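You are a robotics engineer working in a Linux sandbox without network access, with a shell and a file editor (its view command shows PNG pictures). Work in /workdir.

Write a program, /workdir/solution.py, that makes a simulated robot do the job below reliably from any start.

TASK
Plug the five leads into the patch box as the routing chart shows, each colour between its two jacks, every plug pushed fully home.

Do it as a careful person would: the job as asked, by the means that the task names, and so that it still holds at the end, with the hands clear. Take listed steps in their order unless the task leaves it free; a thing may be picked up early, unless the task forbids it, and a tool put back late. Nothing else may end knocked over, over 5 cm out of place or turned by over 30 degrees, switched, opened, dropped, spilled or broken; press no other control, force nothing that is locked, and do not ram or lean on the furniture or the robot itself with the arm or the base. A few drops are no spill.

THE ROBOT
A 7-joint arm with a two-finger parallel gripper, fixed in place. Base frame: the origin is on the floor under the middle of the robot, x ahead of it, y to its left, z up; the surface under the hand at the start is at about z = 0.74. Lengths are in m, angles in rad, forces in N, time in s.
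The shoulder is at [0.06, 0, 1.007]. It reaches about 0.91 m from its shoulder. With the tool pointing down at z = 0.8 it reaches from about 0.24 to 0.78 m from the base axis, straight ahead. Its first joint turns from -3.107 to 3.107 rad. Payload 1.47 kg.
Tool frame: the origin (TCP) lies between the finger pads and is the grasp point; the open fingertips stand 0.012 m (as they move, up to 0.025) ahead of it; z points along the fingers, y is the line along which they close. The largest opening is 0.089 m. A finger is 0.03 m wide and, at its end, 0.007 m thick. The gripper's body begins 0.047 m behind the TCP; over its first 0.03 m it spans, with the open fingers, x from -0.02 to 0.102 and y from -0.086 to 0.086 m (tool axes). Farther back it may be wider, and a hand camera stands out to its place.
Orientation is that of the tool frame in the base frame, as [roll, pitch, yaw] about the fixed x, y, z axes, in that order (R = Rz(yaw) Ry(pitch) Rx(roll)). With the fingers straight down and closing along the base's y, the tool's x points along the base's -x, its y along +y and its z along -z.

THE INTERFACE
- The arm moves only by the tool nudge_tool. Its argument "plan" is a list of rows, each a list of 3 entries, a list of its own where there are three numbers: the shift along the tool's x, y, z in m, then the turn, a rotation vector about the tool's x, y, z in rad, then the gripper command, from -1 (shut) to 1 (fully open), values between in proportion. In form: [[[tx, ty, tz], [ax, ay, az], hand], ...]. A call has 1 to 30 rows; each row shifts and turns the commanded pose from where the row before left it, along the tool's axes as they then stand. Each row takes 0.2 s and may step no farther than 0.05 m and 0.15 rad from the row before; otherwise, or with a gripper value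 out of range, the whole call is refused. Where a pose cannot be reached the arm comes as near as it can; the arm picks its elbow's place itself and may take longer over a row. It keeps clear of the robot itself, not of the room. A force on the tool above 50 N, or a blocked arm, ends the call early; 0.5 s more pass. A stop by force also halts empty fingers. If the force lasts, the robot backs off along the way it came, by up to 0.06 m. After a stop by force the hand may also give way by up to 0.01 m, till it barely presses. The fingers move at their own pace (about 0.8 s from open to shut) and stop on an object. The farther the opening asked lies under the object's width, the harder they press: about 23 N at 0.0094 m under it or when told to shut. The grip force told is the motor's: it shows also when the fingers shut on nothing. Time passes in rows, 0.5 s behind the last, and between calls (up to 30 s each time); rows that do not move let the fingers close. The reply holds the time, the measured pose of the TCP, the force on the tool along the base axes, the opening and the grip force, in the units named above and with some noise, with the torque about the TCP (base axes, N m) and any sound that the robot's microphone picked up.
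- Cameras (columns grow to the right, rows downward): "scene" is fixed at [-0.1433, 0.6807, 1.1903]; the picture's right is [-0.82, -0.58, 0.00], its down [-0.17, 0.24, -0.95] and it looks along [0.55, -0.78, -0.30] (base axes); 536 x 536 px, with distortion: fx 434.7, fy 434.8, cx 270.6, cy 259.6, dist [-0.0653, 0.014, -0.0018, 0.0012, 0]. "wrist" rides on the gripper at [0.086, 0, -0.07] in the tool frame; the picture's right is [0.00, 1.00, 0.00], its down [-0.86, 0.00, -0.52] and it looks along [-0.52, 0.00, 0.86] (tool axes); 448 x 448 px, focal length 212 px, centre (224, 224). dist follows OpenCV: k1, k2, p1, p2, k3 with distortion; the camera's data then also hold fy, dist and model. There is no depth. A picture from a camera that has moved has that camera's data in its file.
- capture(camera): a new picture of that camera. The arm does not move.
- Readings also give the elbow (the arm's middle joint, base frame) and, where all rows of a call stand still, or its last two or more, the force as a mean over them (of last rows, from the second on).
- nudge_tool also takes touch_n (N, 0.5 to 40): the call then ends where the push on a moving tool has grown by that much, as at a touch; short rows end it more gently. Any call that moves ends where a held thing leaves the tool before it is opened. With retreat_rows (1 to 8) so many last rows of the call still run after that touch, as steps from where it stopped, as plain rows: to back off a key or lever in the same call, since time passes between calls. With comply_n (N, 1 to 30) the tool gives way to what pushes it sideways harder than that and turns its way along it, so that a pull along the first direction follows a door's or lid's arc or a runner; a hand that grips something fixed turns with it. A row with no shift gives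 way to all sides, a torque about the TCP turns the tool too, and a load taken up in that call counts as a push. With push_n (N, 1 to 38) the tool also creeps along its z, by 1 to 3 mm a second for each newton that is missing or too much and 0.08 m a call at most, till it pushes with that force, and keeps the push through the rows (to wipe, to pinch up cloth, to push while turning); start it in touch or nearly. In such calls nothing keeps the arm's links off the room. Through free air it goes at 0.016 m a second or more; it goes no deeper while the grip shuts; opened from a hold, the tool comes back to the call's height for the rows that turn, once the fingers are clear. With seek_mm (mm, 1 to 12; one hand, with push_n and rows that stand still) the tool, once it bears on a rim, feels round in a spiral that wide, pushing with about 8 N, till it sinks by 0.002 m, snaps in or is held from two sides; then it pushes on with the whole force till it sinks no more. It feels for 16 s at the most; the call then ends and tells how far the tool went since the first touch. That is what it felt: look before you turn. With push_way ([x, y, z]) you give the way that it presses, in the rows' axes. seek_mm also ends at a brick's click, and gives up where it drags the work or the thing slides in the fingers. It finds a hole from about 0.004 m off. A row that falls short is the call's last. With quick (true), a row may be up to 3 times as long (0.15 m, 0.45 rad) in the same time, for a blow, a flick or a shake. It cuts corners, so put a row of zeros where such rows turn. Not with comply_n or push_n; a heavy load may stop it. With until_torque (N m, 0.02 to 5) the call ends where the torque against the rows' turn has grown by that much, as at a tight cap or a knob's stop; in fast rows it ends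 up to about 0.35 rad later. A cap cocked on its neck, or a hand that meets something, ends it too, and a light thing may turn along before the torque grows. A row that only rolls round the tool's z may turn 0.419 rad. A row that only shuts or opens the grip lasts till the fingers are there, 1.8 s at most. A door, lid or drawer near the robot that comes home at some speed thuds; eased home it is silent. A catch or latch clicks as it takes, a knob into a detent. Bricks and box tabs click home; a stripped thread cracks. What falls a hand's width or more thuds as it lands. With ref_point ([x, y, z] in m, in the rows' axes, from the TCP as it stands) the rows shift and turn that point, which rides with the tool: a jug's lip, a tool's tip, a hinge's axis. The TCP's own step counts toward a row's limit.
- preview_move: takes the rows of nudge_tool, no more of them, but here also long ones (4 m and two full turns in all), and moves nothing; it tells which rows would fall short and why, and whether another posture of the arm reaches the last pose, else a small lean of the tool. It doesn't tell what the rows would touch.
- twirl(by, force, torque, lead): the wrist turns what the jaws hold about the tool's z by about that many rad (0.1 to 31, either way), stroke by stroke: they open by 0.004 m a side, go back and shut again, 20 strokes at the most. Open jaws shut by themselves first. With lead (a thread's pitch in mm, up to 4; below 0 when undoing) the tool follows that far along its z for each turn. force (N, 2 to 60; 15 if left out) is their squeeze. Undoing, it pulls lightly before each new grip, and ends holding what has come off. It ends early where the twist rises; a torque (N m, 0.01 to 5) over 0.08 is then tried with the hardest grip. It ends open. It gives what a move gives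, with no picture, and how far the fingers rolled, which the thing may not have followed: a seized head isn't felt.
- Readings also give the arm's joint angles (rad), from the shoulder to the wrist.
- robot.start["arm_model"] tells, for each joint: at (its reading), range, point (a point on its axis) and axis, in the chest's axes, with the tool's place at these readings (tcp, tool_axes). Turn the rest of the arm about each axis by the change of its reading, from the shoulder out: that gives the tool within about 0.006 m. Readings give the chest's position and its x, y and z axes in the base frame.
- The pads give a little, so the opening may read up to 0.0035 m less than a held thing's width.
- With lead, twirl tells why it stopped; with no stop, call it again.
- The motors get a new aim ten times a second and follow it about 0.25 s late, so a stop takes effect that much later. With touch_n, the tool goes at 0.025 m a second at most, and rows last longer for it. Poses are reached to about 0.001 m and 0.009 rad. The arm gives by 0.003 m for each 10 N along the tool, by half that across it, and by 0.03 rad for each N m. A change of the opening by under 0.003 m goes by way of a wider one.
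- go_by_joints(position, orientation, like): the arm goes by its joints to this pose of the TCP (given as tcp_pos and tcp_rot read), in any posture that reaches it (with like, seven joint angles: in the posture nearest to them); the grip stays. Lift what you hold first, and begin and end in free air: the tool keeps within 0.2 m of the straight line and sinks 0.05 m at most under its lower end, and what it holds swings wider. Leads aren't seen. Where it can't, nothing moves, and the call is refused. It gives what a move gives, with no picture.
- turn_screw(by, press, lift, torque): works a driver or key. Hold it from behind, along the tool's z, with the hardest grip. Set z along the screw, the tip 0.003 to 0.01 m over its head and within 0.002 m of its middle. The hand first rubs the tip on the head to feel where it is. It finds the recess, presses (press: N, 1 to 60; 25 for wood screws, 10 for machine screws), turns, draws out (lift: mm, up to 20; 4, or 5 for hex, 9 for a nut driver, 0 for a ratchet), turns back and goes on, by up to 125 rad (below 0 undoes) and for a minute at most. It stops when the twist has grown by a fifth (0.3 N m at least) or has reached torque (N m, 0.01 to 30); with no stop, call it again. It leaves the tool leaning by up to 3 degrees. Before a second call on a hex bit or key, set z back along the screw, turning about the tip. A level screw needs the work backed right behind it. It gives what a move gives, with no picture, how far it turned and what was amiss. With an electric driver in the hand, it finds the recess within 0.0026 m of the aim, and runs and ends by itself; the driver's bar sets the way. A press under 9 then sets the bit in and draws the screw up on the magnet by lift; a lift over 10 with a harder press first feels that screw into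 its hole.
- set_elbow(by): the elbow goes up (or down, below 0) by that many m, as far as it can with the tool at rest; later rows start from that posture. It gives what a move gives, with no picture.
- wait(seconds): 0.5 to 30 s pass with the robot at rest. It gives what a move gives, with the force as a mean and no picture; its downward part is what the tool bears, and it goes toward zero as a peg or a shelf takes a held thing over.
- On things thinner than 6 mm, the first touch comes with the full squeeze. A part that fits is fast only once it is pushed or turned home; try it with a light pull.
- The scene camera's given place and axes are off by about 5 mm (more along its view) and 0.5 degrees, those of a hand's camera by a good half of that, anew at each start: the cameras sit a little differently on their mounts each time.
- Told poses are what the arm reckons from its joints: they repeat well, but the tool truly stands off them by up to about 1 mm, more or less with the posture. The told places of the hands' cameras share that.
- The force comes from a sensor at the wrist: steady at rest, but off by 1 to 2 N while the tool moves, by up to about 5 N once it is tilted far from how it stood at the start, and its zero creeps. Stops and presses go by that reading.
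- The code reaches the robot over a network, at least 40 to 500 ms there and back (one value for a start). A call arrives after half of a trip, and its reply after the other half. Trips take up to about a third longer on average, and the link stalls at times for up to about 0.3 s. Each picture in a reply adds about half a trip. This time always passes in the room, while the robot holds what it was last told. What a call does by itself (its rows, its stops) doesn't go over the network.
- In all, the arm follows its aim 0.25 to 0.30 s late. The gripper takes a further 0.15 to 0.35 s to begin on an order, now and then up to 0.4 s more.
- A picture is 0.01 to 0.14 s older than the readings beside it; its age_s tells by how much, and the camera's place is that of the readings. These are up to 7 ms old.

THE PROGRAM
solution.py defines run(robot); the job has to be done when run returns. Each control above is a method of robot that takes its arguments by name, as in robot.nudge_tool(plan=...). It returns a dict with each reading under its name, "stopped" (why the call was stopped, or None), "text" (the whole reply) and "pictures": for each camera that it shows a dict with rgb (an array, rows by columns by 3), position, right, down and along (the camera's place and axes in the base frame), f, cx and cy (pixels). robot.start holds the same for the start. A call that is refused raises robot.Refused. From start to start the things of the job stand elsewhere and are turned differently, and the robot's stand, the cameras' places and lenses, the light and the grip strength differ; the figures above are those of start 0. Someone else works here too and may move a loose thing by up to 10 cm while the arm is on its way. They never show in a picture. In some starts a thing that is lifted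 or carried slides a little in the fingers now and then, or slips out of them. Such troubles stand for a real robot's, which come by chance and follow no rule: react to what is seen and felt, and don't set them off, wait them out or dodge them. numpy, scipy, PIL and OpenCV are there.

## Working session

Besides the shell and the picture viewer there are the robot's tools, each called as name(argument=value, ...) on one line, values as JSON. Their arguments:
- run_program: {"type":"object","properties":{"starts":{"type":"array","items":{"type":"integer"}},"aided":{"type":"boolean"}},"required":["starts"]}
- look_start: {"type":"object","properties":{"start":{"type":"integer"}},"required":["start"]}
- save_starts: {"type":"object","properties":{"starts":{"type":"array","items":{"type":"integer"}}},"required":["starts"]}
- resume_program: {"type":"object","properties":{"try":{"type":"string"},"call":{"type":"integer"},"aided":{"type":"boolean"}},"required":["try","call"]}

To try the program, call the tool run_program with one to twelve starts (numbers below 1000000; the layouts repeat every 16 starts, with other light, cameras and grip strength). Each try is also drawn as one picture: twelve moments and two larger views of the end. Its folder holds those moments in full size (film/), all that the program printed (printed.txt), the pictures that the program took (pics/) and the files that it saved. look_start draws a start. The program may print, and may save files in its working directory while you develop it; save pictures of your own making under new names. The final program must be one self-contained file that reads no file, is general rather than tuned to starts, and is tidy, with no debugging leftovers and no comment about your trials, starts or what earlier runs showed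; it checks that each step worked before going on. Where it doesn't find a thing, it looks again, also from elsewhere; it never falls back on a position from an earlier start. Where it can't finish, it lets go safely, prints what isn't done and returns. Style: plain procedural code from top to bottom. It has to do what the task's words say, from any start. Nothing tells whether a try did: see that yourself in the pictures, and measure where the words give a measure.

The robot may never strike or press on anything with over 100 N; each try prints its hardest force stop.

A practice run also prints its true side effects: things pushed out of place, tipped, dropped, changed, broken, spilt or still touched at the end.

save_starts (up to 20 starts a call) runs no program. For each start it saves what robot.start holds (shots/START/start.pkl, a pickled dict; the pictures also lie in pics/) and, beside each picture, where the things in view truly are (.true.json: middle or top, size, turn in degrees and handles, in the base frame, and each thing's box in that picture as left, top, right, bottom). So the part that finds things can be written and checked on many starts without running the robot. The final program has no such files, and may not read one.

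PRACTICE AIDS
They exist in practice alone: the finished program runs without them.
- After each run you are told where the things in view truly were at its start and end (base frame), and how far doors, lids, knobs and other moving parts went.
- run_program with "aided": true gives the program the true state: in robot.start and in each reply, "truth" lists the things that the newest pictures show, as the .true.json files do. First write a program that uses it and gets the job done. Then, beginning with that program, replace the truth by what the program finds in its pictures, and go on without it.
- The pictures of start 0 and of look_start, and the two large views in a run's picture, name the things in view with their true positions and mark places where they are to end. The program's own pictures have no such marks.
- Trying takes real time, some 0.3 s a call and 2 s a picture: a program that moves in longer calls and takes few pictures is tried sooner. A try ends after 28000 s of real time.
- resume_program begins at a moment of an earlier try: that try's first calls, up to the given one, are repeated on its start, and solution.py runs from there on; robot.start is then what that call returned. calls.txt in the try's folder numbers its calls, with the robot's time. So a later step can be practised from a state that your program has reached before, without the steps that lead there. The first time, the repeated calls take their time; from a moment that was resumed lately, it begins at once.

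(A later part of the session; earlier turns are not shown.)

```bash
cd /workdir && wc -l solution.py && md5sum solution.py && ls runs | tail -15 && ls runs/043_start5008 && cat runs/043_start5008/printed.txt
```

```text
1331 solution.py
a4328e385cb4379a2ea416b3c4ccbfae  solution.py
042_start413
042_start415
042_start427
043_start10053
043_start11062
043_start12071
043_start13080
043_start14089
043_start15098
043_start16107
043_start5008
043_start6017
043_start7026
043_start8035
043_start9044
calls.txt
film
film.png
pics
printed.txt
solution.py
All five leads are plugged in.
```

View /workdir/runs/043_start5008/film.png

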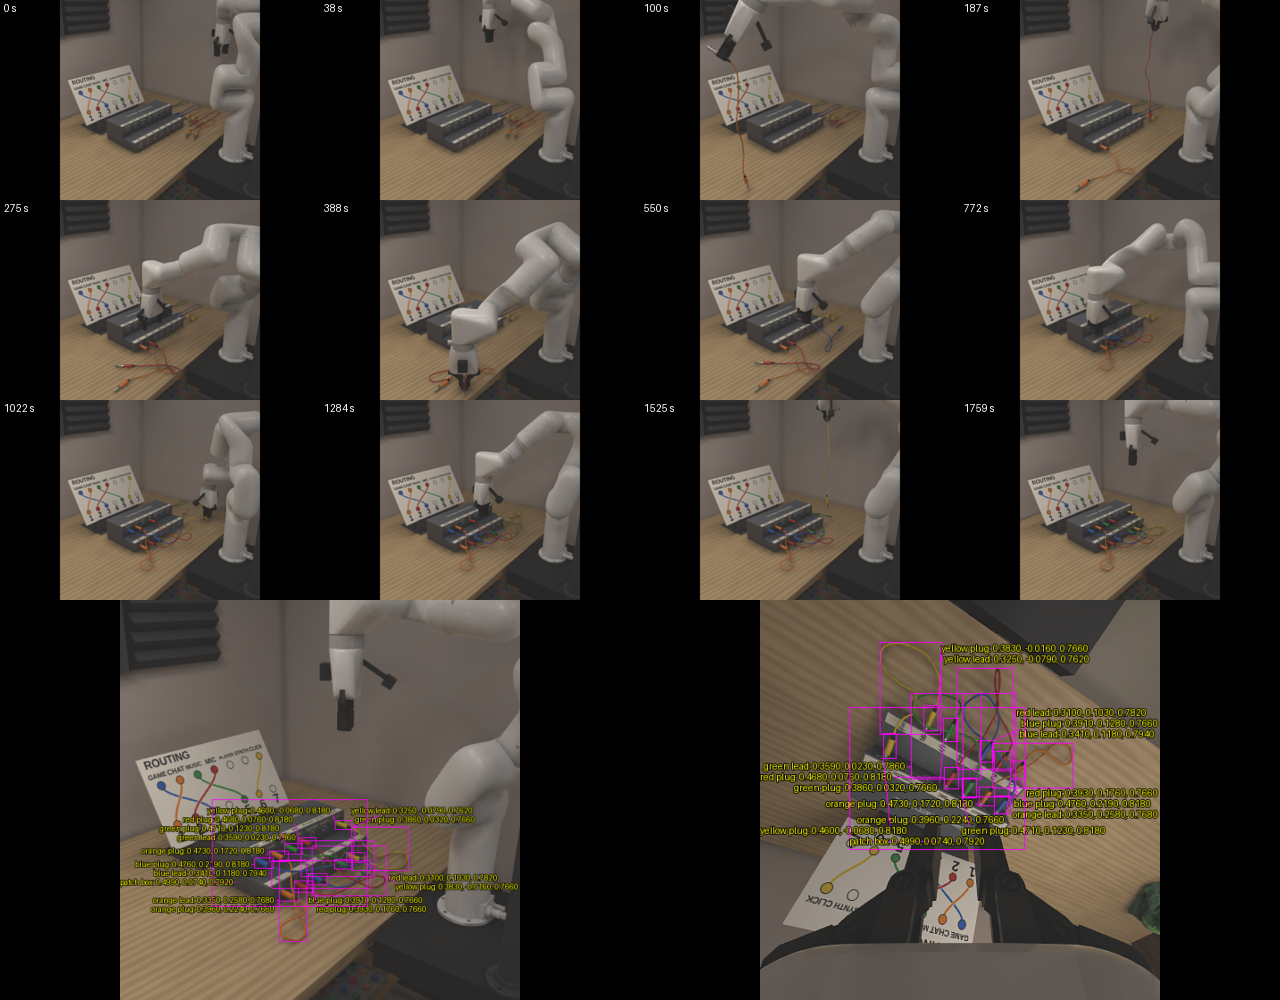

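run_program(starts=[17116,18125,19134,20143,21004,22013,23022,24031,25006,26000], aided=false)

```text
start 17116: the program ran to its end; ended at 1059 s after 387 calls; force stops 0; side effects: none; picture: runs/044_start17116/film.png
truly, at the start (base frame, m): blue lead middle [0.542, -0.288, 0.742]; blue plug middle [0.52, -0.146, 0.746], turned -7.0 degrees; blue plug middle [0.56, -0.146, 0.746], turned -5.0 degrees; orange lead middle [0.291, -0.214, 0.742]; orange plug middle [0.28, -0.071, 0.746], turned -178.0 degrees; orange plug middle [0.32, -0.074, 0.746], turned -148.0 degrees; green lead middle [0.723, -0.28, 0.742]; green plug middle [0.662, -0.15, 0.746], turned 10.0 degrees; green plug middle [0.7, -0.138, 0.746], turned -154.0 degrees; red lead middle [0.393, -0.248, 0.742]; red plug middle [0.369, -0.106, 0.746], turned -6.0 degrees; red plug middle [0.409, -0.105, 0.746], turned -150.0 degrees; yellow lead middle [0.462, -0.242, 0.742]; yellow plug middle [0.442, -0.1, 0.746], turned -176.0 degrees; yellow plug middle [0.483, -0.1, 0.746], turned -145.0 degrees; patch box middle [0.507, 0.18, 0.792], turned -78.0 degrees
truly, at the end (base frame, m): blue lead middle [0.291, 0.267, 0.771]; blue plug middle [0.389, 0.203, 0.766], turned 72.0 degrees; blue plug middle [0.447, 0.314, 0.818], turned -78.0 degrees; orange lead middle [0.329, 0.21, 0.771]; orange plug middle [0.369, 0.298, 0.766], turned -120.0 degrees; orange plug middle [0.457, 0.267, 0.818], turned -78.0 degrees; green lead middle [0.353, 0.098, 0.777]; green plug middle [0.409, 0.11, 0.766], turned -78.0 degrees; green plug middle [0.467, 0.22, 0.818], turned 102.0 degrees; red lead middle [0.308, 0.16, 0.766]; red plug middle [0.379, 0.251, 0.766], turned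 -80.0 degrees; red plug middle [0.477, 0.173, 0.818], turned -81.0 degrees; yellow lead middle [0.372, 0.014, 0.779]; yellow plug middle [0.419, 0.063, 0.766], turned -78.0 degrees; yellow plug middle [0.507, 0.032, 0.818], turned -77.0 degrees; patch box middle [0.507, 0.18, 0.792], turned -78.0 degrees
All five leads are plugged in.

start 18125: the program ran to its end; ended at 1062 s after 390 calls; force stops 0; side effects: none; picture: runs/044_start18125/film.png
truly, at the start (base frame, m): blue lead middle [0.491, -0.403, 0.742]; blue plug middle [0.471, -0.261, 0.746], turned -8.0 degrees; blue plug middle [0.511, -0.261, 0.746], turned -6.0 degrees; orange lead middle [0.292, -0.431, 0.744]; orange plug middle [0.258, -0.294, 0.746], turned -164.0 degrees; green lead middle [0.736, -0.388, 0.742]; green plug middle [0.648, -0.275, 0.746], turned 23.0 degrees; green plug middle [0.683, -0.255, 0.746], turned -141.0 degrees; red lead middle [0.301, -0.37, 0.747]; red plug middle [0.309, -0.232, 0.746], turned 178.0 degrees; red plug middle [0.345, -0.234, 0.746], turned 161.0 degrees; yellow lead middle [0.418, -0.413, 0.742]; yellow plug middle [0.398, -0.271, 0.746], turned -175.0 degrees; yellow plug middle [0.438, -0.271, 0.746], turned -80.0 degrees; patch box middle [0.436, 0.032, 0.792], turned -90.0 degrees; routing chart middle [0.713, 0.043, 0.879], turned -106.0 degrees
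truly, at the end (base frame, m): blue lead middle [0.269, 0.08, 0.77]; blue plug middle [0.405, 0.176, 0.818], turned 88.0 degrees; blue plug middle [0.325, 0.08, 0.766], turned -89.0 degrees; orange lead middle [0.29, 0.217, 0.763]; orange plug middle [0.325, 0.176, 0.766], turned 90.0 degrees; orange plug middle [0.405, 0.128, 0.818], turned -83.0 degrees; green lead middle [0.297, -0.022, 0.784]; green plug middle [0.325, -0.016, 0.766], turned -94.0 degrees; green plug middle [0.405, 0.08, 0.818], turned 90.0 degrees; red lead middle [0.275, 0.132, 0.772]; red plug middle [0.405, 0.032, 0.818], turned -91.0 degrees; red plug middle [0.325, 0.128, 0.766], turned -90.0 degrees; yellow lead middle [0.237, -0.103, 0.779]; yellow plug middle [0.325, -0.064, 0.766], turned -173.0 degrees; yellow plug middle [0.405, -0.112, 0.818], turned -90.0 degrees; patch box middle [0.436, 0.032, 0.792], turned -90.0 degrees
All five leads are plugged in.

start 19134: the program ran to its end; ended at 1104 s after 384 calls; force stops 0; side effects: none; picture: runs/044_start19134/film.png
truly, at the start (base frame, m): blue lead middle [0.592, -0.281, 0.743]; blue plug middle [0.57, -0.139, 0.746], turned -177.0 degrees; blue plug middle [0.611, -0.139, 0.746], turned -173.0 degrees; orange lead middle [0.335, -0.256, 0.742]; orange plug middle [0.345, -0.113, 0.746], turned 173.0 degrees; orange plug middle [0.384, -0.122, 0.746], turned -157.0 degrees; green lead middle [0.647, -0.276, 0.744]; green plug middle [0.661, -0.134, 0.746], turned 173.0 degrees; green plug middle [0.698, -0.142, 0.746], turned 164.0 degrees; red lead middle [0.444, -0.263, 0.742]; red plug middle [0.424, -0.121, 0.746], turned -6.0 degrees; red plug middle [0.464, -0.121, 0.746], turned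 -144.0 degrees; yellow lead middle [0.518, -0.263, 0.742]; yellow plug middle [0.498, -0.121, 0.746], turned -175.0 degrees; yellow plug middle [0.538, -0.121, 0.746], turned -80.0 degrees; patch box middle [0.534, 0.171, 0.792], turned -85.0 degrees
truly, at the end (base frame, m): blue lead middle [0.393, 0.188, 0.776]; blue plug middle [0.49, 0.311, 0.818], turned 95.0 degrees; blue plug middle [0.419, 0.209, 0.766], turned -84.0 degrees; orange lead middle [0.345, 0.229, 0.763]; orange plug middle [0.495, 0.264, 0.818], turned 90.0 degrees; orange plug middle [0.411, 0.305, 0.766], turned -87.0 degrees; green lead middle [0.348, 0.172, 0.781]; green plug middle [0.499, 0.216, 0.818], turned -86.0 degrees; green plug middle [0.428, 0.113, 0.766], turned -84.0 degrees; red lead middle [0.375, 0.168, 0.765]; red plug middle [0.415, 0.257, 0.766], turned -87.0 degrees; red plug middle [0.503, 0.168, 0.818], turned -87.0 degrees; yellow lead middle [0.377, 0.031, 0.775]; yellow plug middle [0.432, 0.066, 0.766], turned -86.0 degrees; yellow plug middle [0.516, 0.025, 0.818], turned -85.0 degrees; patch box middle [0.534, 0.171, 0.792], turned -85.0 degrees
All five leads are plugged in.

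start 20143: the program ran to its end; ended at 893 s after 382 calls; force stops 0; side effects: none; picture: runs/044_start20143/film.png
truly, at the start (base frame, m): blue lead middle [0.507, -0.293, 0.742]; blue plug middle [0.472, -0.153, 0.746], turned -2.0 degrees; blue plug middle [0.512, -0.149, 0.746], turned 1.0 degrees; orange lead middle [0.252, -0.23, 0.742]; orange plug middle [0.233, -0.088, 0.746], turned -176.0 degrees; orange plug middle [0.274, -0.089, 0.746], turned -145.0 degrees; green lead middle [0.602, -0.32, 0.742]; green plug middle [0.629, -0.179, 0.746], turned -26.0 degrees; green plug middle [0.667, -0.191, 0.746], turned 171.0 degrees; red lead middle [0.346, -0.319, 0.742]; red plug middle [0.31, -0.18, 0.746], turned 1.0 degrees; red plug middle [0.35, -0.176, 0.746], turned -147.0 degrees; yellow lead middle [0.426, -0.3, 0.742]; yellow plug middle [0.391, -0.161, 0.746], turned -169.0 degrees; yellow plug middle [0.431, -0.157, 0.746], turned -138.0 degrees; patch box middle [0.486, 0.118, 0.792], turned -77.0 degrees
truly, at the end (base frame, m): blue lead middle [0.275, 0.199, 0.773]; blue plug middle [0.367, 0.14, 0.766], turned 108.0 degrees; blue plug middle [0.424, 0.251, 0.818], turned -77.0 degrees; orange lead middle [0.276, 0.22, 0.78]; orange plug middle [0.434, 0.205, 0.818], turned 103.0 degrees; orange plug middle [0.346, 0.233, 0.766], turned 103.0 degrees; green lead middle [0.316, 0.043, 0.778]; green plug middle [0.388, 0.046, 0.766], turned -81.0 degrees; green plug middle [0.445, 0.158, 0.818], turned -77.0 degrees; red lead middle [0.305, 0.186, 0.773]; red plug middle [0.356, 0.187, 0.766], turned -78.0 degrees; red plug middle [0.456, 0.111, 0.818], turned -75.0 degrees; yellow lead middle [0.326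, -0.071, 0.771]; yellow plug middle [0.399, 0.0, 0.766], turned 104.0 degrees; yellow plug middle [0.488, -0.029, 0.818], turned -77.0 degrees; patch box middle [0.486, 0.118, 0.792], turned -77.0 degrees
All five leads are plugged in.

start 21004: the program ran to its end; ended at 972 s after 383 calls; force stops 0; side effects: none; picture: runs/044_start21004/film.png
truly, at the start (base frame, m): blue lead middle [0.542, -0.288, 0.742]; blue plug middle [0.52, -0.146, 0.746], turned -7.0 degrees; blue plug middle [0.56, -0.146, 0.746], turned -5.0 degrees; orange lead middle [0.291, -0.214, 0.742]; orange plug middle [0.28, -0.071, 0.746], turned -178.0 degrees; orange plug middle [0.32, -0.074, 0.746], turned -148.0 degrees; green lead middle [0.723, -0.28, 0.742]; green plug middle [0.662, -0.15, 0.746], turned 10.0 degrees; green plug middle [0.7, -0.138, 0.746], turned -154.0 degrees; red lead middle [0.393, -0.248, 0.742]; red plug middle [0.369, -0.106, 0.746], turned -6.0 degrees; red plug middle [0.409, -0.105, 0.746], turned -150.0 degrees; yellow lead middle [0.462, -0.242, 0.742]; yellow plug middle [0.442, -0.1, 0.746], turned -176.0 degrees; yellow plug middle [0.483, -0.1, 0.746], turned -145.0 degrees; patch box middle [0.507, 0.18, 0.792], turned -78.0 degrees
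truly, at the end (base frame, m): blue lead middle [0.292, 0.272, 0.776]; blue plug middle [0.389, 0.204, 0.766], turned -75.0 degrees; blue plug middle [0.447, 0.314, 0.818], turned -78.0 degrees; orange lead middle [0.33, 0.213, 0.771]; orange plug middle [0.369, 0.297, 0.766], turned -81.0 degrees; orange plug middle [0.457, 0.267, 0.818], turned -78.0 degrees; green lead middle [0.348, 0.099, 0.779]; green plug middle [0.409, 0.11, 0.766], turned -79.0 degrees; green plug middle [0.467, 0.22, 0.818], turned 102.0 degrees; red lead middle [0.302, 0.184, 0.777]; red plug middle [0.379, 0.251, 0.766], turned -79.0 degrees; red plug middle [0.477, 0.173, 0.818], turned -78.0 degrees; yellow lead middle [0.372, 0.01, 0.778]; yellow plug middle [0.419, 0.063, 0.766], turned -79.0 degrees; yellow plug middle [0.507, 0.032, 0.818], turned -81.0 degrees; patch box middle [0.507, 0.18, 0.792], turned -78.0 degrees
All five leads are plugged in.

start 22013: the program ran to its end; ended at 959 s after 382 calls; force stops 0; side effects: none; picture: runs/044_start22013/film.png
truly, at the start (base frame, m): blue lead middle [0.491, -0.403, 0.742]; blue plug middle [0.471, -0.261, 0.746], turned -8.0 degrees; blue plug middle [0.511, -0.261, 0.746], turned -6.0 degrees; orange lead middle [0.292, -0.431, 0.744]; orange plug middle [0.222, -0.304, 0.746], turned -157.0 degrees; orange plug middle [0.258, -0.294, 0.746], turned -164.0 degrees; green lead middle [0.736, -0.388, 0.742]; green plug middle [0.648, -0.275, 0.746], turned 23.0 degrees; green plug middle [0.683, -0.255, 0.746], turned -141.0 degrees; red lead middle [0.301, -0.37, 0.747]; red plug middle [0.309, -0.232, 0.746], turned 178.0 degrees; red plug middle [0.345, -0.234, 0.746], turned 161.0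 degrees; yellow lead middle [0.418, -0.413, 0.742]; yellow plug middle [0.398, -0.271, 0.746], turned -175.0 degrees; yellow plug middle [0.438, -0.271, 0.746], turned -80.0 degrees
truly, at the end (base frame, m): blue lead middle [0.27, 0.079, 0.771]; blue plug middle [0.405, 0.176, 0.818], turned 88.0 degrees; blue plug middle [0.325, 0.08, 0.766], turned 62.0 degrees; orange lead middle [0.276, 0.092, 0.768]; orange plug middle [0.325, 0.176, 0.766], turned 90.0 degrees; orange plug middle [0.405, 0.128, 0.818], turned 92.0 degrees; green lead middle [0.298, -0.023, 0.783]; green plug middle [0.325, -0.016, 0.766], turned 90.0 degrees; green plug middle [0.405, 0.08, 0.818], turned 90.0 degrees; red lead middle [0.286, 0.139, 0.773]; red plug middle [0.405, 0.032, 0.818], turned -92.0 degrees; red plug middle [0.325, 0.128, 0.766], turned 88.0 degrees; yellow lead middle [0.238, -0.11, 0.774]; yellow plug middle [0.325, -0.064, 0.766], turned 108.0 degrees; yellow plug middle [0.405, -0.112, 0.818], turned -90.0 degrees; patch box middle [0.436, 0.032, 0.792], turned -90.0 degrees
All five leads are plugged in.

start 23022: the program ran to its end; ended at 968 s after 396 calls; force stops 0; side effects: none; picture: runs/044_start23022/film.png
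truly, at the start (base frame, m): blue lead middle [0.592, -0.281, 0.743]; blue plug middle [0.57, -0.139, 0.746], turned -177.0 degrees; blue plug middle [0.611, -0.139, 0.746], turned -173.0 degrees; orange lead middle [0.335, -0.256, 0.742]; orange plug middle [0.345, -0.113, 0.746], turned 173.0 degrees; orange plug middle [0.384, -0.122, 0.746], turned -157.0 degrees; green lead middle [0.647, -0.276, 0.744]; green plug middle [0.661, -0.134, 0.746], turned 173.0 degrees; green plug middle [0.698, -0.142, 0.746], turned 164.0 degrees; red lead middle [0.444, -0.263, 0.742]; red plug middle [0.424, -0.121, 0.746], turned -6.0 degrees; red plug middle [0.464, -0.121, 0.746], turned -144.0 degrees; yellow lead middle [0.518, -0.263, 0.742]; yellow plug middle [0.498, -0.121, 0.746], turned -175.0 degrees; yellow plug middle [0.538, -0.121, 0.746], turned -80.0 degrees; patch box middle [0.534, 0.171, 0.792], turned -85.0 degrees
truly, at the end (base frame, m): blue lead middle [0.364, 0.2, 0.78]; blue plug middle [0.49, 0.312, 0.818], turned 95.0 degrees; blue plug middle [0.419, 0.209, 0.766], turned -84.0 degrees; orange lead middle [0.344, 0.23, 0.763]; orange plug middle [0.495, 0.264, 0.818], turned 93.0 degrees; orange plug middle [0.411, 0.305, 0.766], turned -88.0 degrees; green lead middle [0.334, 0.18, 0.773]; green plug middle [0.499, 0.216, 0.818], turned 95.0 degrees; green plug middle [0.428, 0.113, 0.766], turned -86.0 degrees; red lead middle [0.356, 0.159, 0.769]; red plug middle [0.415, 0.257, 0.766], turned 98.0 degrees; red plug middle [0.503, 0.168, 0.818], turned 96.0 degrees; yellow lead middle [0.374, 0.037, 0.781]; yellow plug middle [0.432, 0.066, 0.766], turned 92.0 degrees; yellow plug middle [0.516, 0.025, 0.818], turned -84.0 degrees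; patch box middle [0.534, 0.171, 0.792], turned -85.0 degrees
All five leads are plugged in.

start 24031: the program ran to its end; ended at 910 s after 375 calls; force stops 0; side effects: none; picture: runs/044_start24031/film.png
truly, at the start (base frame, m): blue lead middle [0.507, -0.293, 0.742]; blue plug middle [0.472, -0.153, 0.746], turned -2.0 degrees; blue plug middle [0.512, -0.149, 0.746], turned 1.0 degrees; orange lead middle [0.252, -0.23, 0.742]; orange plug middle [0.233, -0.088, 0.746], turned -176.0 degrees; orange plug middle [0.274, -0.089, 0.746], turned -145.0 degrees; green lead middle [0.602, -0.32, 0.742]; green plug middle [0.629, -0.179, 0.746], turned -26.0 degrees; green plug middle [0.667, -0.191, 0.746], turned 171.0 degrees; red lead middle [0.346, -0.319, 0.742]; red plug middle [0.31, -0.18, 0.746], turned 1.0 degrees; red plug middle [0.35, -0.176, 0.746], turned -147.0 degrees; yellow lead middle [0.426, -0.3, 0.742]; yellow plug middle [0.391, -0.161, 0.746], turned -169.0 degrees; yellow plug middle [0.431, -0.157, 0.746], turned -138.0 degrees
truly, at the end (base frame, m): blue lead middle [0.279, 0.162, 0.779]; blue plug middle [0.367, 0.14, 0.766], turned -79.0 degrees; blue plug middle [0.424, 0.251, 0.818], turned -77.0 degrees; orange lead middle [0.273, 0.218, 0.78]; orange plug middle [0.434, 0.205, 0.818], turned 103.0 degrees; orange plug middle [0.346, 0.233, 0.766], turned 103.0 degrees; green lead middle [0.317, 0.044, 0.777]; green plug middle [0.388, 0.047, 0.766], turned -80.0 degrees; green plug middle [0.445, 0.158, 0.818], turned -77.0 degrees; red lead middle [0.298, 0.179, 0.774]; red plug middle [0.355, 0.187, 0.766], turned -78.0 degrees; red plug middle [0.456, 0.111, 0.818], turned -74.0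 degrees; yellow lead middle [0.326, -0.07, 0.771]; yellow plug middle [0.399, 0.0, 0.766], turned -79.0 degrees; yellow plug middle [0.488, -0.029, 0.818], turned -78.0 degrees; patch box middle [0.486, 0.118, 0.792], turned -77.0 degrees
All five leads are plugged in.

start 25006: the program ran to its end; ended at 1118 s after 474 calls; force stops 0; side effects: none; picture: runs/044_start25006/film.png
truly, at the start (base frame, m): blue lead middle [0.592, -0.281, 0.743]; blue plug middle [0.57, -0.139, 0.746], turned -177.0 degrees; blue plug middle [0.611, -0.139, 0.746], turned -173.0 degrees; orange lead middle [0.335, -0.256, 0.742]; orange plug middle [0.345, -0.113, 0.746], turned 173.0 degrees; orange plug middle [0.384, -0.122, 0.746], turned -157.0 degrees; green lead middle [0.647, -0.276, 0.744]; green plug middle [0.661, -0.134, 0.746], turned 173.0 degrees; green plug middle [0.698, -0.142, 0.746], turned 164.0 degrees; red lead middle [0.444, -0.263, 0.742]; red plug middle [0.424, -0.121, 0.746], turned -6.0 degrees; red plug middle [0.464, -0.121, 0.746], turned -144.0 degrees; yellow lead middle [0.518, -0.263, 0.742]; yellow plug middle [0.498, -0.121, 0.746], turned -175.0 degrees; yellow plug middle [0.538, -0.121, 0.746], turned -80.0 degrees; patch box middle [0.534, 0.171, 0.792], turned -85.0 degrees
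truly, at the end (base frame, m): blue lead middle [0.355, 0.201, 0.774]; blue plug middle [0.49, 0.311, 0.818], turned 94.0 degrees; blue plug middle [0.419, 0.209, 0.766], turned -84.0 degrees; orange lead middle [0.338, 0.235, 0.764]; orange plug middle [0.411, 0.305, 0.766], turned -89.0 degrees; orange plug middle [0.495, 0.264, 0.818], turned -86.0 degrees; green lead middle [0.336, 0.189, 0.776]; green plug middle [0.499, 0.216, 0.818], turned 94.0 degrees; green plug middle [0.427, 0.113, 0.766], turned 82.0 degrees; red lead middle [0.352, 0.162, 0.773]; red plug middle [0.415, 0.257, 0.766], turned -87.0 degrees; red plug middle [0.503, 0.168, 0.818], turned -85.0 degrees; yellow lead middle [0.383, 0.011, 0.775]; yellow plug middle [0.432, 0.065, 0.766], turned 95.0 degrees; yellow plug middle [0.516, 0.025, 0.818], turned -86.0 degrees; patch box middle [0.534, 0.171, 0.792], turned -85.0 degrees
All five leads are plugged in.

start 26000: the program ran to its end; ended at 1000 s after 394 calls; force stops 0; side effects: none; picture: runs/044_start26000/film.png
truly, at the start (base frame, m): blue lead middle [0.479, -0.317, 0.742]; blue plug middle [0.47, -0.171, 0.746], turned -6.0 degrees; blue plug middle [0.509, -0.179, 0.746], turned 174.0 degrees; orange lead middle [0.301, -0.177, 0.743]; orange plug middle [0.278, -0.046, 0.746], turned -158.0 degrees; orange plug middle [0.316, -0.033, 0.746], turned -148.0 degrees; green lead middle [0.586, -0.329, 0.745]; green plug middle [0.588, -0.188, 0.746], turned 177.0 degrees; green plug middle [0.633, -0.197, 0.746], turned 155.0 degrees; red lead middle [0.334, -0.296, 0.742]; red plug middle [0.322, -0.153, 0.747], turned -10.0 degrees; red plug middle [0.361, -0.155, 0.746], turned -157.0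 degrees; yellow lead middle [0.41, -0.334, 0.742]; yellow plug middle [0.392, -0.191, 0.746], turned -169.0 degrees; yellow plug middle [0.432, -0.192, 0.746], turned -136.0 degrees
truly, at the end (base frame, m): blue lead middle [0.346, 0.118, 0.801]; blue plug middle [0.391, 0.128, 0.766], turned -96.0 degrees; blue plug middle [0.476, 0.219, 0.818], turned -93.0 degrees; orange lead middle [0.331, 0.255, 0.768]; orange plug middle [0.396, 0.224, 0.766], turned 87.0 degrees; orange plug middle [0.473, 0.172, 0.818], turned -99.0 degrees; green lead middle [0.312, 0.115, 0.805]; green plug middle [0.386, 0.032, 0.766], turned -69.0 degrees; green plug middle [0.471, 0.124, 0.818], turned -93.0 degrees; red lead middle [0.311, 0.104, 0.784]; red plug middle [0.393, 0.176, 0.766], turned -95.0 degrees; red plug middle [0.468, 0.076, 0.818], turned -97.0 degrees; yellow lead middle [0.35, -0.048, 0.767]; yellow plug middle [0.383, -0.016, 0.766], turned 86.0 degrees; yellow plug middle [0.46, -0.068, 0.818], turned 87.0 degrees; patch box middle [0.499, 0.074, 0.792], turned -93.0 degrees
All five leads are plugged in.
```

```bash
cd /workdir && cat > /tmp/chk.py <<'EOF'
import numpy as np
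R={
17116:((0.507,0.18,-78),dict(blue=[(0.389,0.203,0.766),(0.447,0.314,0.818)],orange=[(0.369,0.298,0.766),(0.457,0.267,0.818)],green=[(0.409,0.11,0.766),(0.467,0.22,0.818)],red=[(0.379,0.251,0.766),(0.477,0.173,0.818)],yellow=[(0.419,0.063,0.766),(0.507,0.032,0.818)])),
18125:((0.436,0.032,-90),dict(blue=[(0.325,0.08,0.766),(0.405,0.176,0.818)],orange=[(0.325,0.176,0.766),(0.405,0.128,0.818)],green=[(0.325,-0.016,0.766),(0.405,0.08,0.818)],red=[(0.325,0.128,0.766),(0.405,0.032,0.818)],yellow=[(0.325,-0.064,0.766),(0.405,-0.112,0.818)])),
19134:((0.534,0.171,-85),dict(blue=[(0.419,0.209,0.766),(0.49,0.311,0.818)],orange=[(0.411,0.305,0.766),(0.495,0.264,0.818)],green=[(0.428,0.113,0.766),(0.499,0.216,0.818)],red=[(0.415,0.257,0.766),(0.503,0.168,0.818)],yellow=[(0.432,0.066,0.766),(0.516,0.025,0.818)])),
20143:((0.486,0.118,-77),dict(blue=[(0.367,0.14,0.766),(0.424,0.251,0.818)],orange=[(0.346,0.233,0.766),(0.434,0.205,0.818)],green=[(0.388,0.046,0.766),(0.445,0.158,0.818)],red=[(0.356,0.187,0.766),(0.456,0.111,0.818)],yellow=[(0.399,0.0,0.766),(0.488,-0.029,0.818)])),
21004:((0.507,0.18,-78),dict(blue=[(0.389,0.204,0.766),(0.447,0.314,0.818)],orange=[(0.369,0.297,0.766),(0.457,0.267,0.818)],green=[(0.409,0.11,0.766),(0.467,0.22,0.818)],red=[(0.379,0.251,0.766),(0.477,0.173,0.818)],yellow=[(0.419,0.063,0.766),(0.507,0.032,0.818)])),
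22013:((0.436,0.032,-90),dict(blue=[(0.325,0.08,0.766),(0.405,0.176,0.818)],orange=[(0.325,0.176,0.766),(0.405,0.128,0.818)],green=[(0.325,-0.016,0.766),(0.405,0.08,0.818)],red=[(0.325,0.128,0.766),(0.405,0.032,0.818)],yellow=[(0.325,-0.064,0.766),(0.405,-0.112,0.818)])),
23022:((0.534,0.171,-85),dict(blue=[(0.419,0.209,0.766),(0.49,0.312,0.818)],orange=[(0.411,0.305,0.766),(0.495,0.264,0.818)],green=[(0.428,0.113,0.766),(0.499,0.216,0.818)],red=[(0.415,0.257,0.766),(0.503,0.168,0.818)],yellow=[(0.432,0.066,0.766),(0.516,0.025,0.818)])),
24031:((0.486,0.118,-77),dict(blue=[(0.367,0.14,0.766),(0.424,0.251,0.818)],orange=[(0.346,0.233,0.766),(0.434,0.205,0.818)],green=[(0.388,0.047,0.766),(0.445,0.158,0.818)],red=[(0.355,0.187,0.766),(0.456,0.111,0.818)],yellow=[(0.399,0.0,0.766),(0.488,-0.029,0.818)])),
25006:((0.534,0.171,-85),dict(blue=[(0.419,0.209,0.766),(0.49,0.311,0.818)],orange=[(0.411,0.305,0.766),(0.495,0.264,0.818)],green=[(0.427,0.113,0.766),(0.499,0.216,0.818)],red=[(0.415,0.257,0.766),(0.503,0.168,0.818)],yellow=[(0.432,0.065,0.766),(0.516,0.025,0.818)])),
26000:((0.499,0.074,-93),dict(blue=[(0.391,0.128,0.766),(0.476,0.219,0.818)],orange=[(0.396,0.224,0.766),(0.473,0.172,0.818)],green=[(0.386,0.032,0.766),(0.471,0.124,0.818)],red=[(0.393,0.176,0.766),(0.468,0.076,0.818)],yellow=[(0.383,-0.016,0.766),(0.46,-0.068,0.818)])),
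}
for s,((x,y,a),P) in R.items():
    a=np.radians(a);u=np.array([np.cos(a),np.sin(a)]);v=np.array([-u[1],u[0]])
    o=[]
    for c,pp in P.items():
        t=[]
        for p in pp:
            d=np.array(p[:2])-[x,y]
            t.append("%.2f/%.0f"%(d@u/0.048+4,1000*d@v))
        o.append(c[0]+":"+" ".join(t))
    print(s,"  ".join(o))
EOF
python3 /tmp/chk.py; md5sum solution.py runs/044_start26000/solution.py runs/043_start5008/solution.py
for d in runs/043_* runs/044_*; do echo $d $(wc -l < $d/calls.txt) $(grep -ci -E 'thud|left the|slip' $d/calls.txt); done; sed -n 1,12p runs/043_start5008/calls.txt | cut -c1-250
```

```text
17116 b:3.02/-111 1.01/-31  o:1.00/-110 2.01/-31  g:5.00/-110 3.01/-31  r:2.00/-110 4.01/-31  y:6.00/-110 7.02/-31
18125 b:3.00/-111 1.00/-31  o:1.00/-111 2.00/-31  g:5.00/-111 3.00/-31  r:2.00/-111 4.00/-31  y:6.00/-111 7.00/-31
19134 b:3.00/-111 1.01/-32  o:1.00/-111 2.00/-31  g:5.01/-111 3.00/-31  r:2.00/-111 4.01/-31  y:5.99/-111 7.00/-31
20143 b:3.00/-111 1.01/-30  o:1.01/-111 1.99/-31  g:5.00/-112 3.00/-31  r:1.99/-111 4.00/-31  y:5.99/-111 6.99/-31
21004 b:3.00/-110 1.01/-31  o:1.02/-111 2.01/-31  g:5.00/-110 3.01/-31  r:2.00/-110 4.01/-31  y:6.00/-110 7.02/-31
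22013 b:3.00/-111 1.00/-31  o:1.00/-111 2.00/-31  g:5.00/-111 3.00/-31  r:2.00/-111 4.00/-31  y:6.00/-111 7.00/-31
23022 b:3.00/-111 0.99/-32  o:1.00/-111 2.00/-31  g:5.01/-111 3.00/-31  r:2.00/-111 4.01/-31  y:5.99/-111 7.00/-31
24031 b:3.00/-111 1.01/-30  o:1.01/-111 1.99/-31  g:4.98/-111 3.00/-31  r:1.99/-112 4.00/-31  y:5.99/-111 6.99/-31
25006 b:3.00/-111 1.01/-32  o:1.00/-111 2.00/-31  g:5.01/-112 3.00/-31  r:2.00/-111 4.01/-31  y:6.01/-111 7.00/-31
26000 b:2.99/-111 1.01/-31  o:0.99/-111 1.99/-31  g:5.00/-111 2.99/-31  r:1.99/-111 3.99/-31  y:6.00/-111 7.00/-32
a4328e385cb4379a2ea416b3c4ccbfae  solution.py
a4328e385cb4379a2ea416b3c4ccbfae  runs/044_start26000/solution.py
a4328e385cb4379a2ea416b3c4ccbfae  runs/043_start5008/solution.py
runs/043_start10053 393 0
runs/043_start11062 383 0
runs/043_start12071 370 0
runs/043_start13080 385 0
runs/043_start14089 389 0
runs/043_start15098 379 0
runs/043_start16107 536 0
runs/043_start5008 698 0
runs/043_start6017 391 0
runs/043_start7026 477 0
runs/043_start8035 399 0
runs/043_start9044 390 0
runs/044_start17116 387 0
runs/044_start18125 390 0
runs/044_start19134 384 0
runs/044_start20143 382 0
runs/044_start21004 383 0
runs/044_start22013 382 0
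runs/044_start23022 396 0
runs/044_start24031 375 0
runs/044_start25006 474 0
runs/044_start26000 394 0
1 2.5 s nudge_tool
2 2.6 s capture
3 5.5 s nudge_tool
4 5.7 s capture
5 8.5 s nudge_tool
6 10.4 s nudge_tool
7 14.1 s nudge_tool
8 15.0 s nudge_tool
9 15.9 s nudge_tool
10 17.4 s nudge_tool
11 19.5 s nudge_tool
12 19.7 s capture
```

View /workdir/runs/044_start25006/film.png

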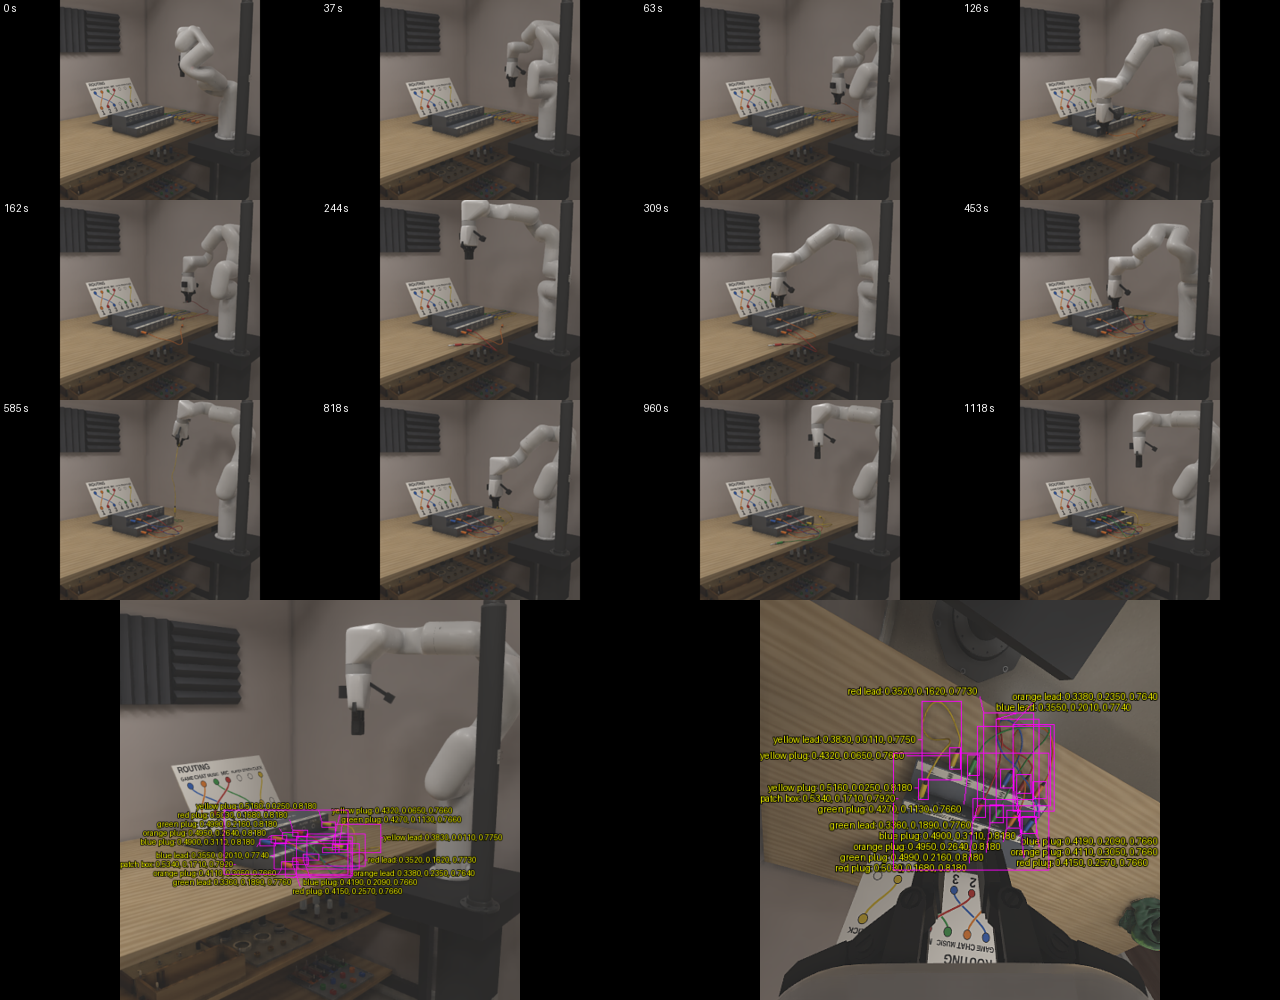

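```bash
cd /workdir && for d in 043_start5008 043_start16107 043_start7026 044_start25006 044_start24031; do echo $d $(ls runs/$d/pics/*.png | wc -l); done; ls runs/043_start5008/pics | head -8; cat runs/043_start5008/pics/$(ls runs/043_start5008/pics | grep json | sed -n 5p); grep -n "^def " solution.py | wc -l; sed -n '/^def run/,$p' solution.py
```

```text
043_start5008 131
043_start16107 102
043_start7026 90
044_start25006 90
044_start24031 72
000_scene.json
000_scene.png
000_wrist.json
000_wrist.png
002_wrist.json
002_wrist.png
005_wrist.json
005_wrist.png
{"position": [0.282, 0.0407, 0.9599], "right": [-0.4159, 0.9094, -0.0008], "down": [0.7787, 0.3567, 0.5162], "along": [0.4697, 0.2141, -0.8565], "f": 211.5, "cx": 224.0, "cy": 224.0, "age_s": 0.024}112
def run(robot):
    job = new_job(robot)
    try:
        get_bearings(job)
        search(job, COLOURS)
        plug_all(job)
    except Stuck as reason:
        print("Cannot go on:", reason)
    finish(job)
```

```bash
cd /workdir && cat > /tmp/sheet.py <<'EOF'
import sys,glob,os
from PIL import Image,ImageDraw
d,a,b,out=sys.argv[1],int(sys.argv[2]),int(sys.argv[3]),sys.argv[4]
fs=sorted(glob.glob(f"runs/{d}/pics/*_wrist.png"),key=lambda f:int(os.path.basename(f).split('_')[0]))[a:b]
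S=200;C=9
im=Image.new("RGB",(S*C,S*((len(fs)+C-1)//C)))
for i,f in enumerate(fs):
    t=Image.open(f).convert("RGB").crop((40,0,408,368)).resize((S,S)).point(lambda v:min(255,int(v*1.6)))
    ImageDraw.Draw(t).text((3,3),f"{a+i}:{os.path.basename(f)[:-10]}",fill=(255,255,0))
    im.paste(t,(S*(i%C),S*(i//C)))
im.save(out)
EOF
python3 /tmp/sheet.py 043_start5008 0 63 /tmp/s1.png; python3 /tmp/sheet.py 043_start5008 63 131 /tmp/s2.png
```

```text
(no output)
```

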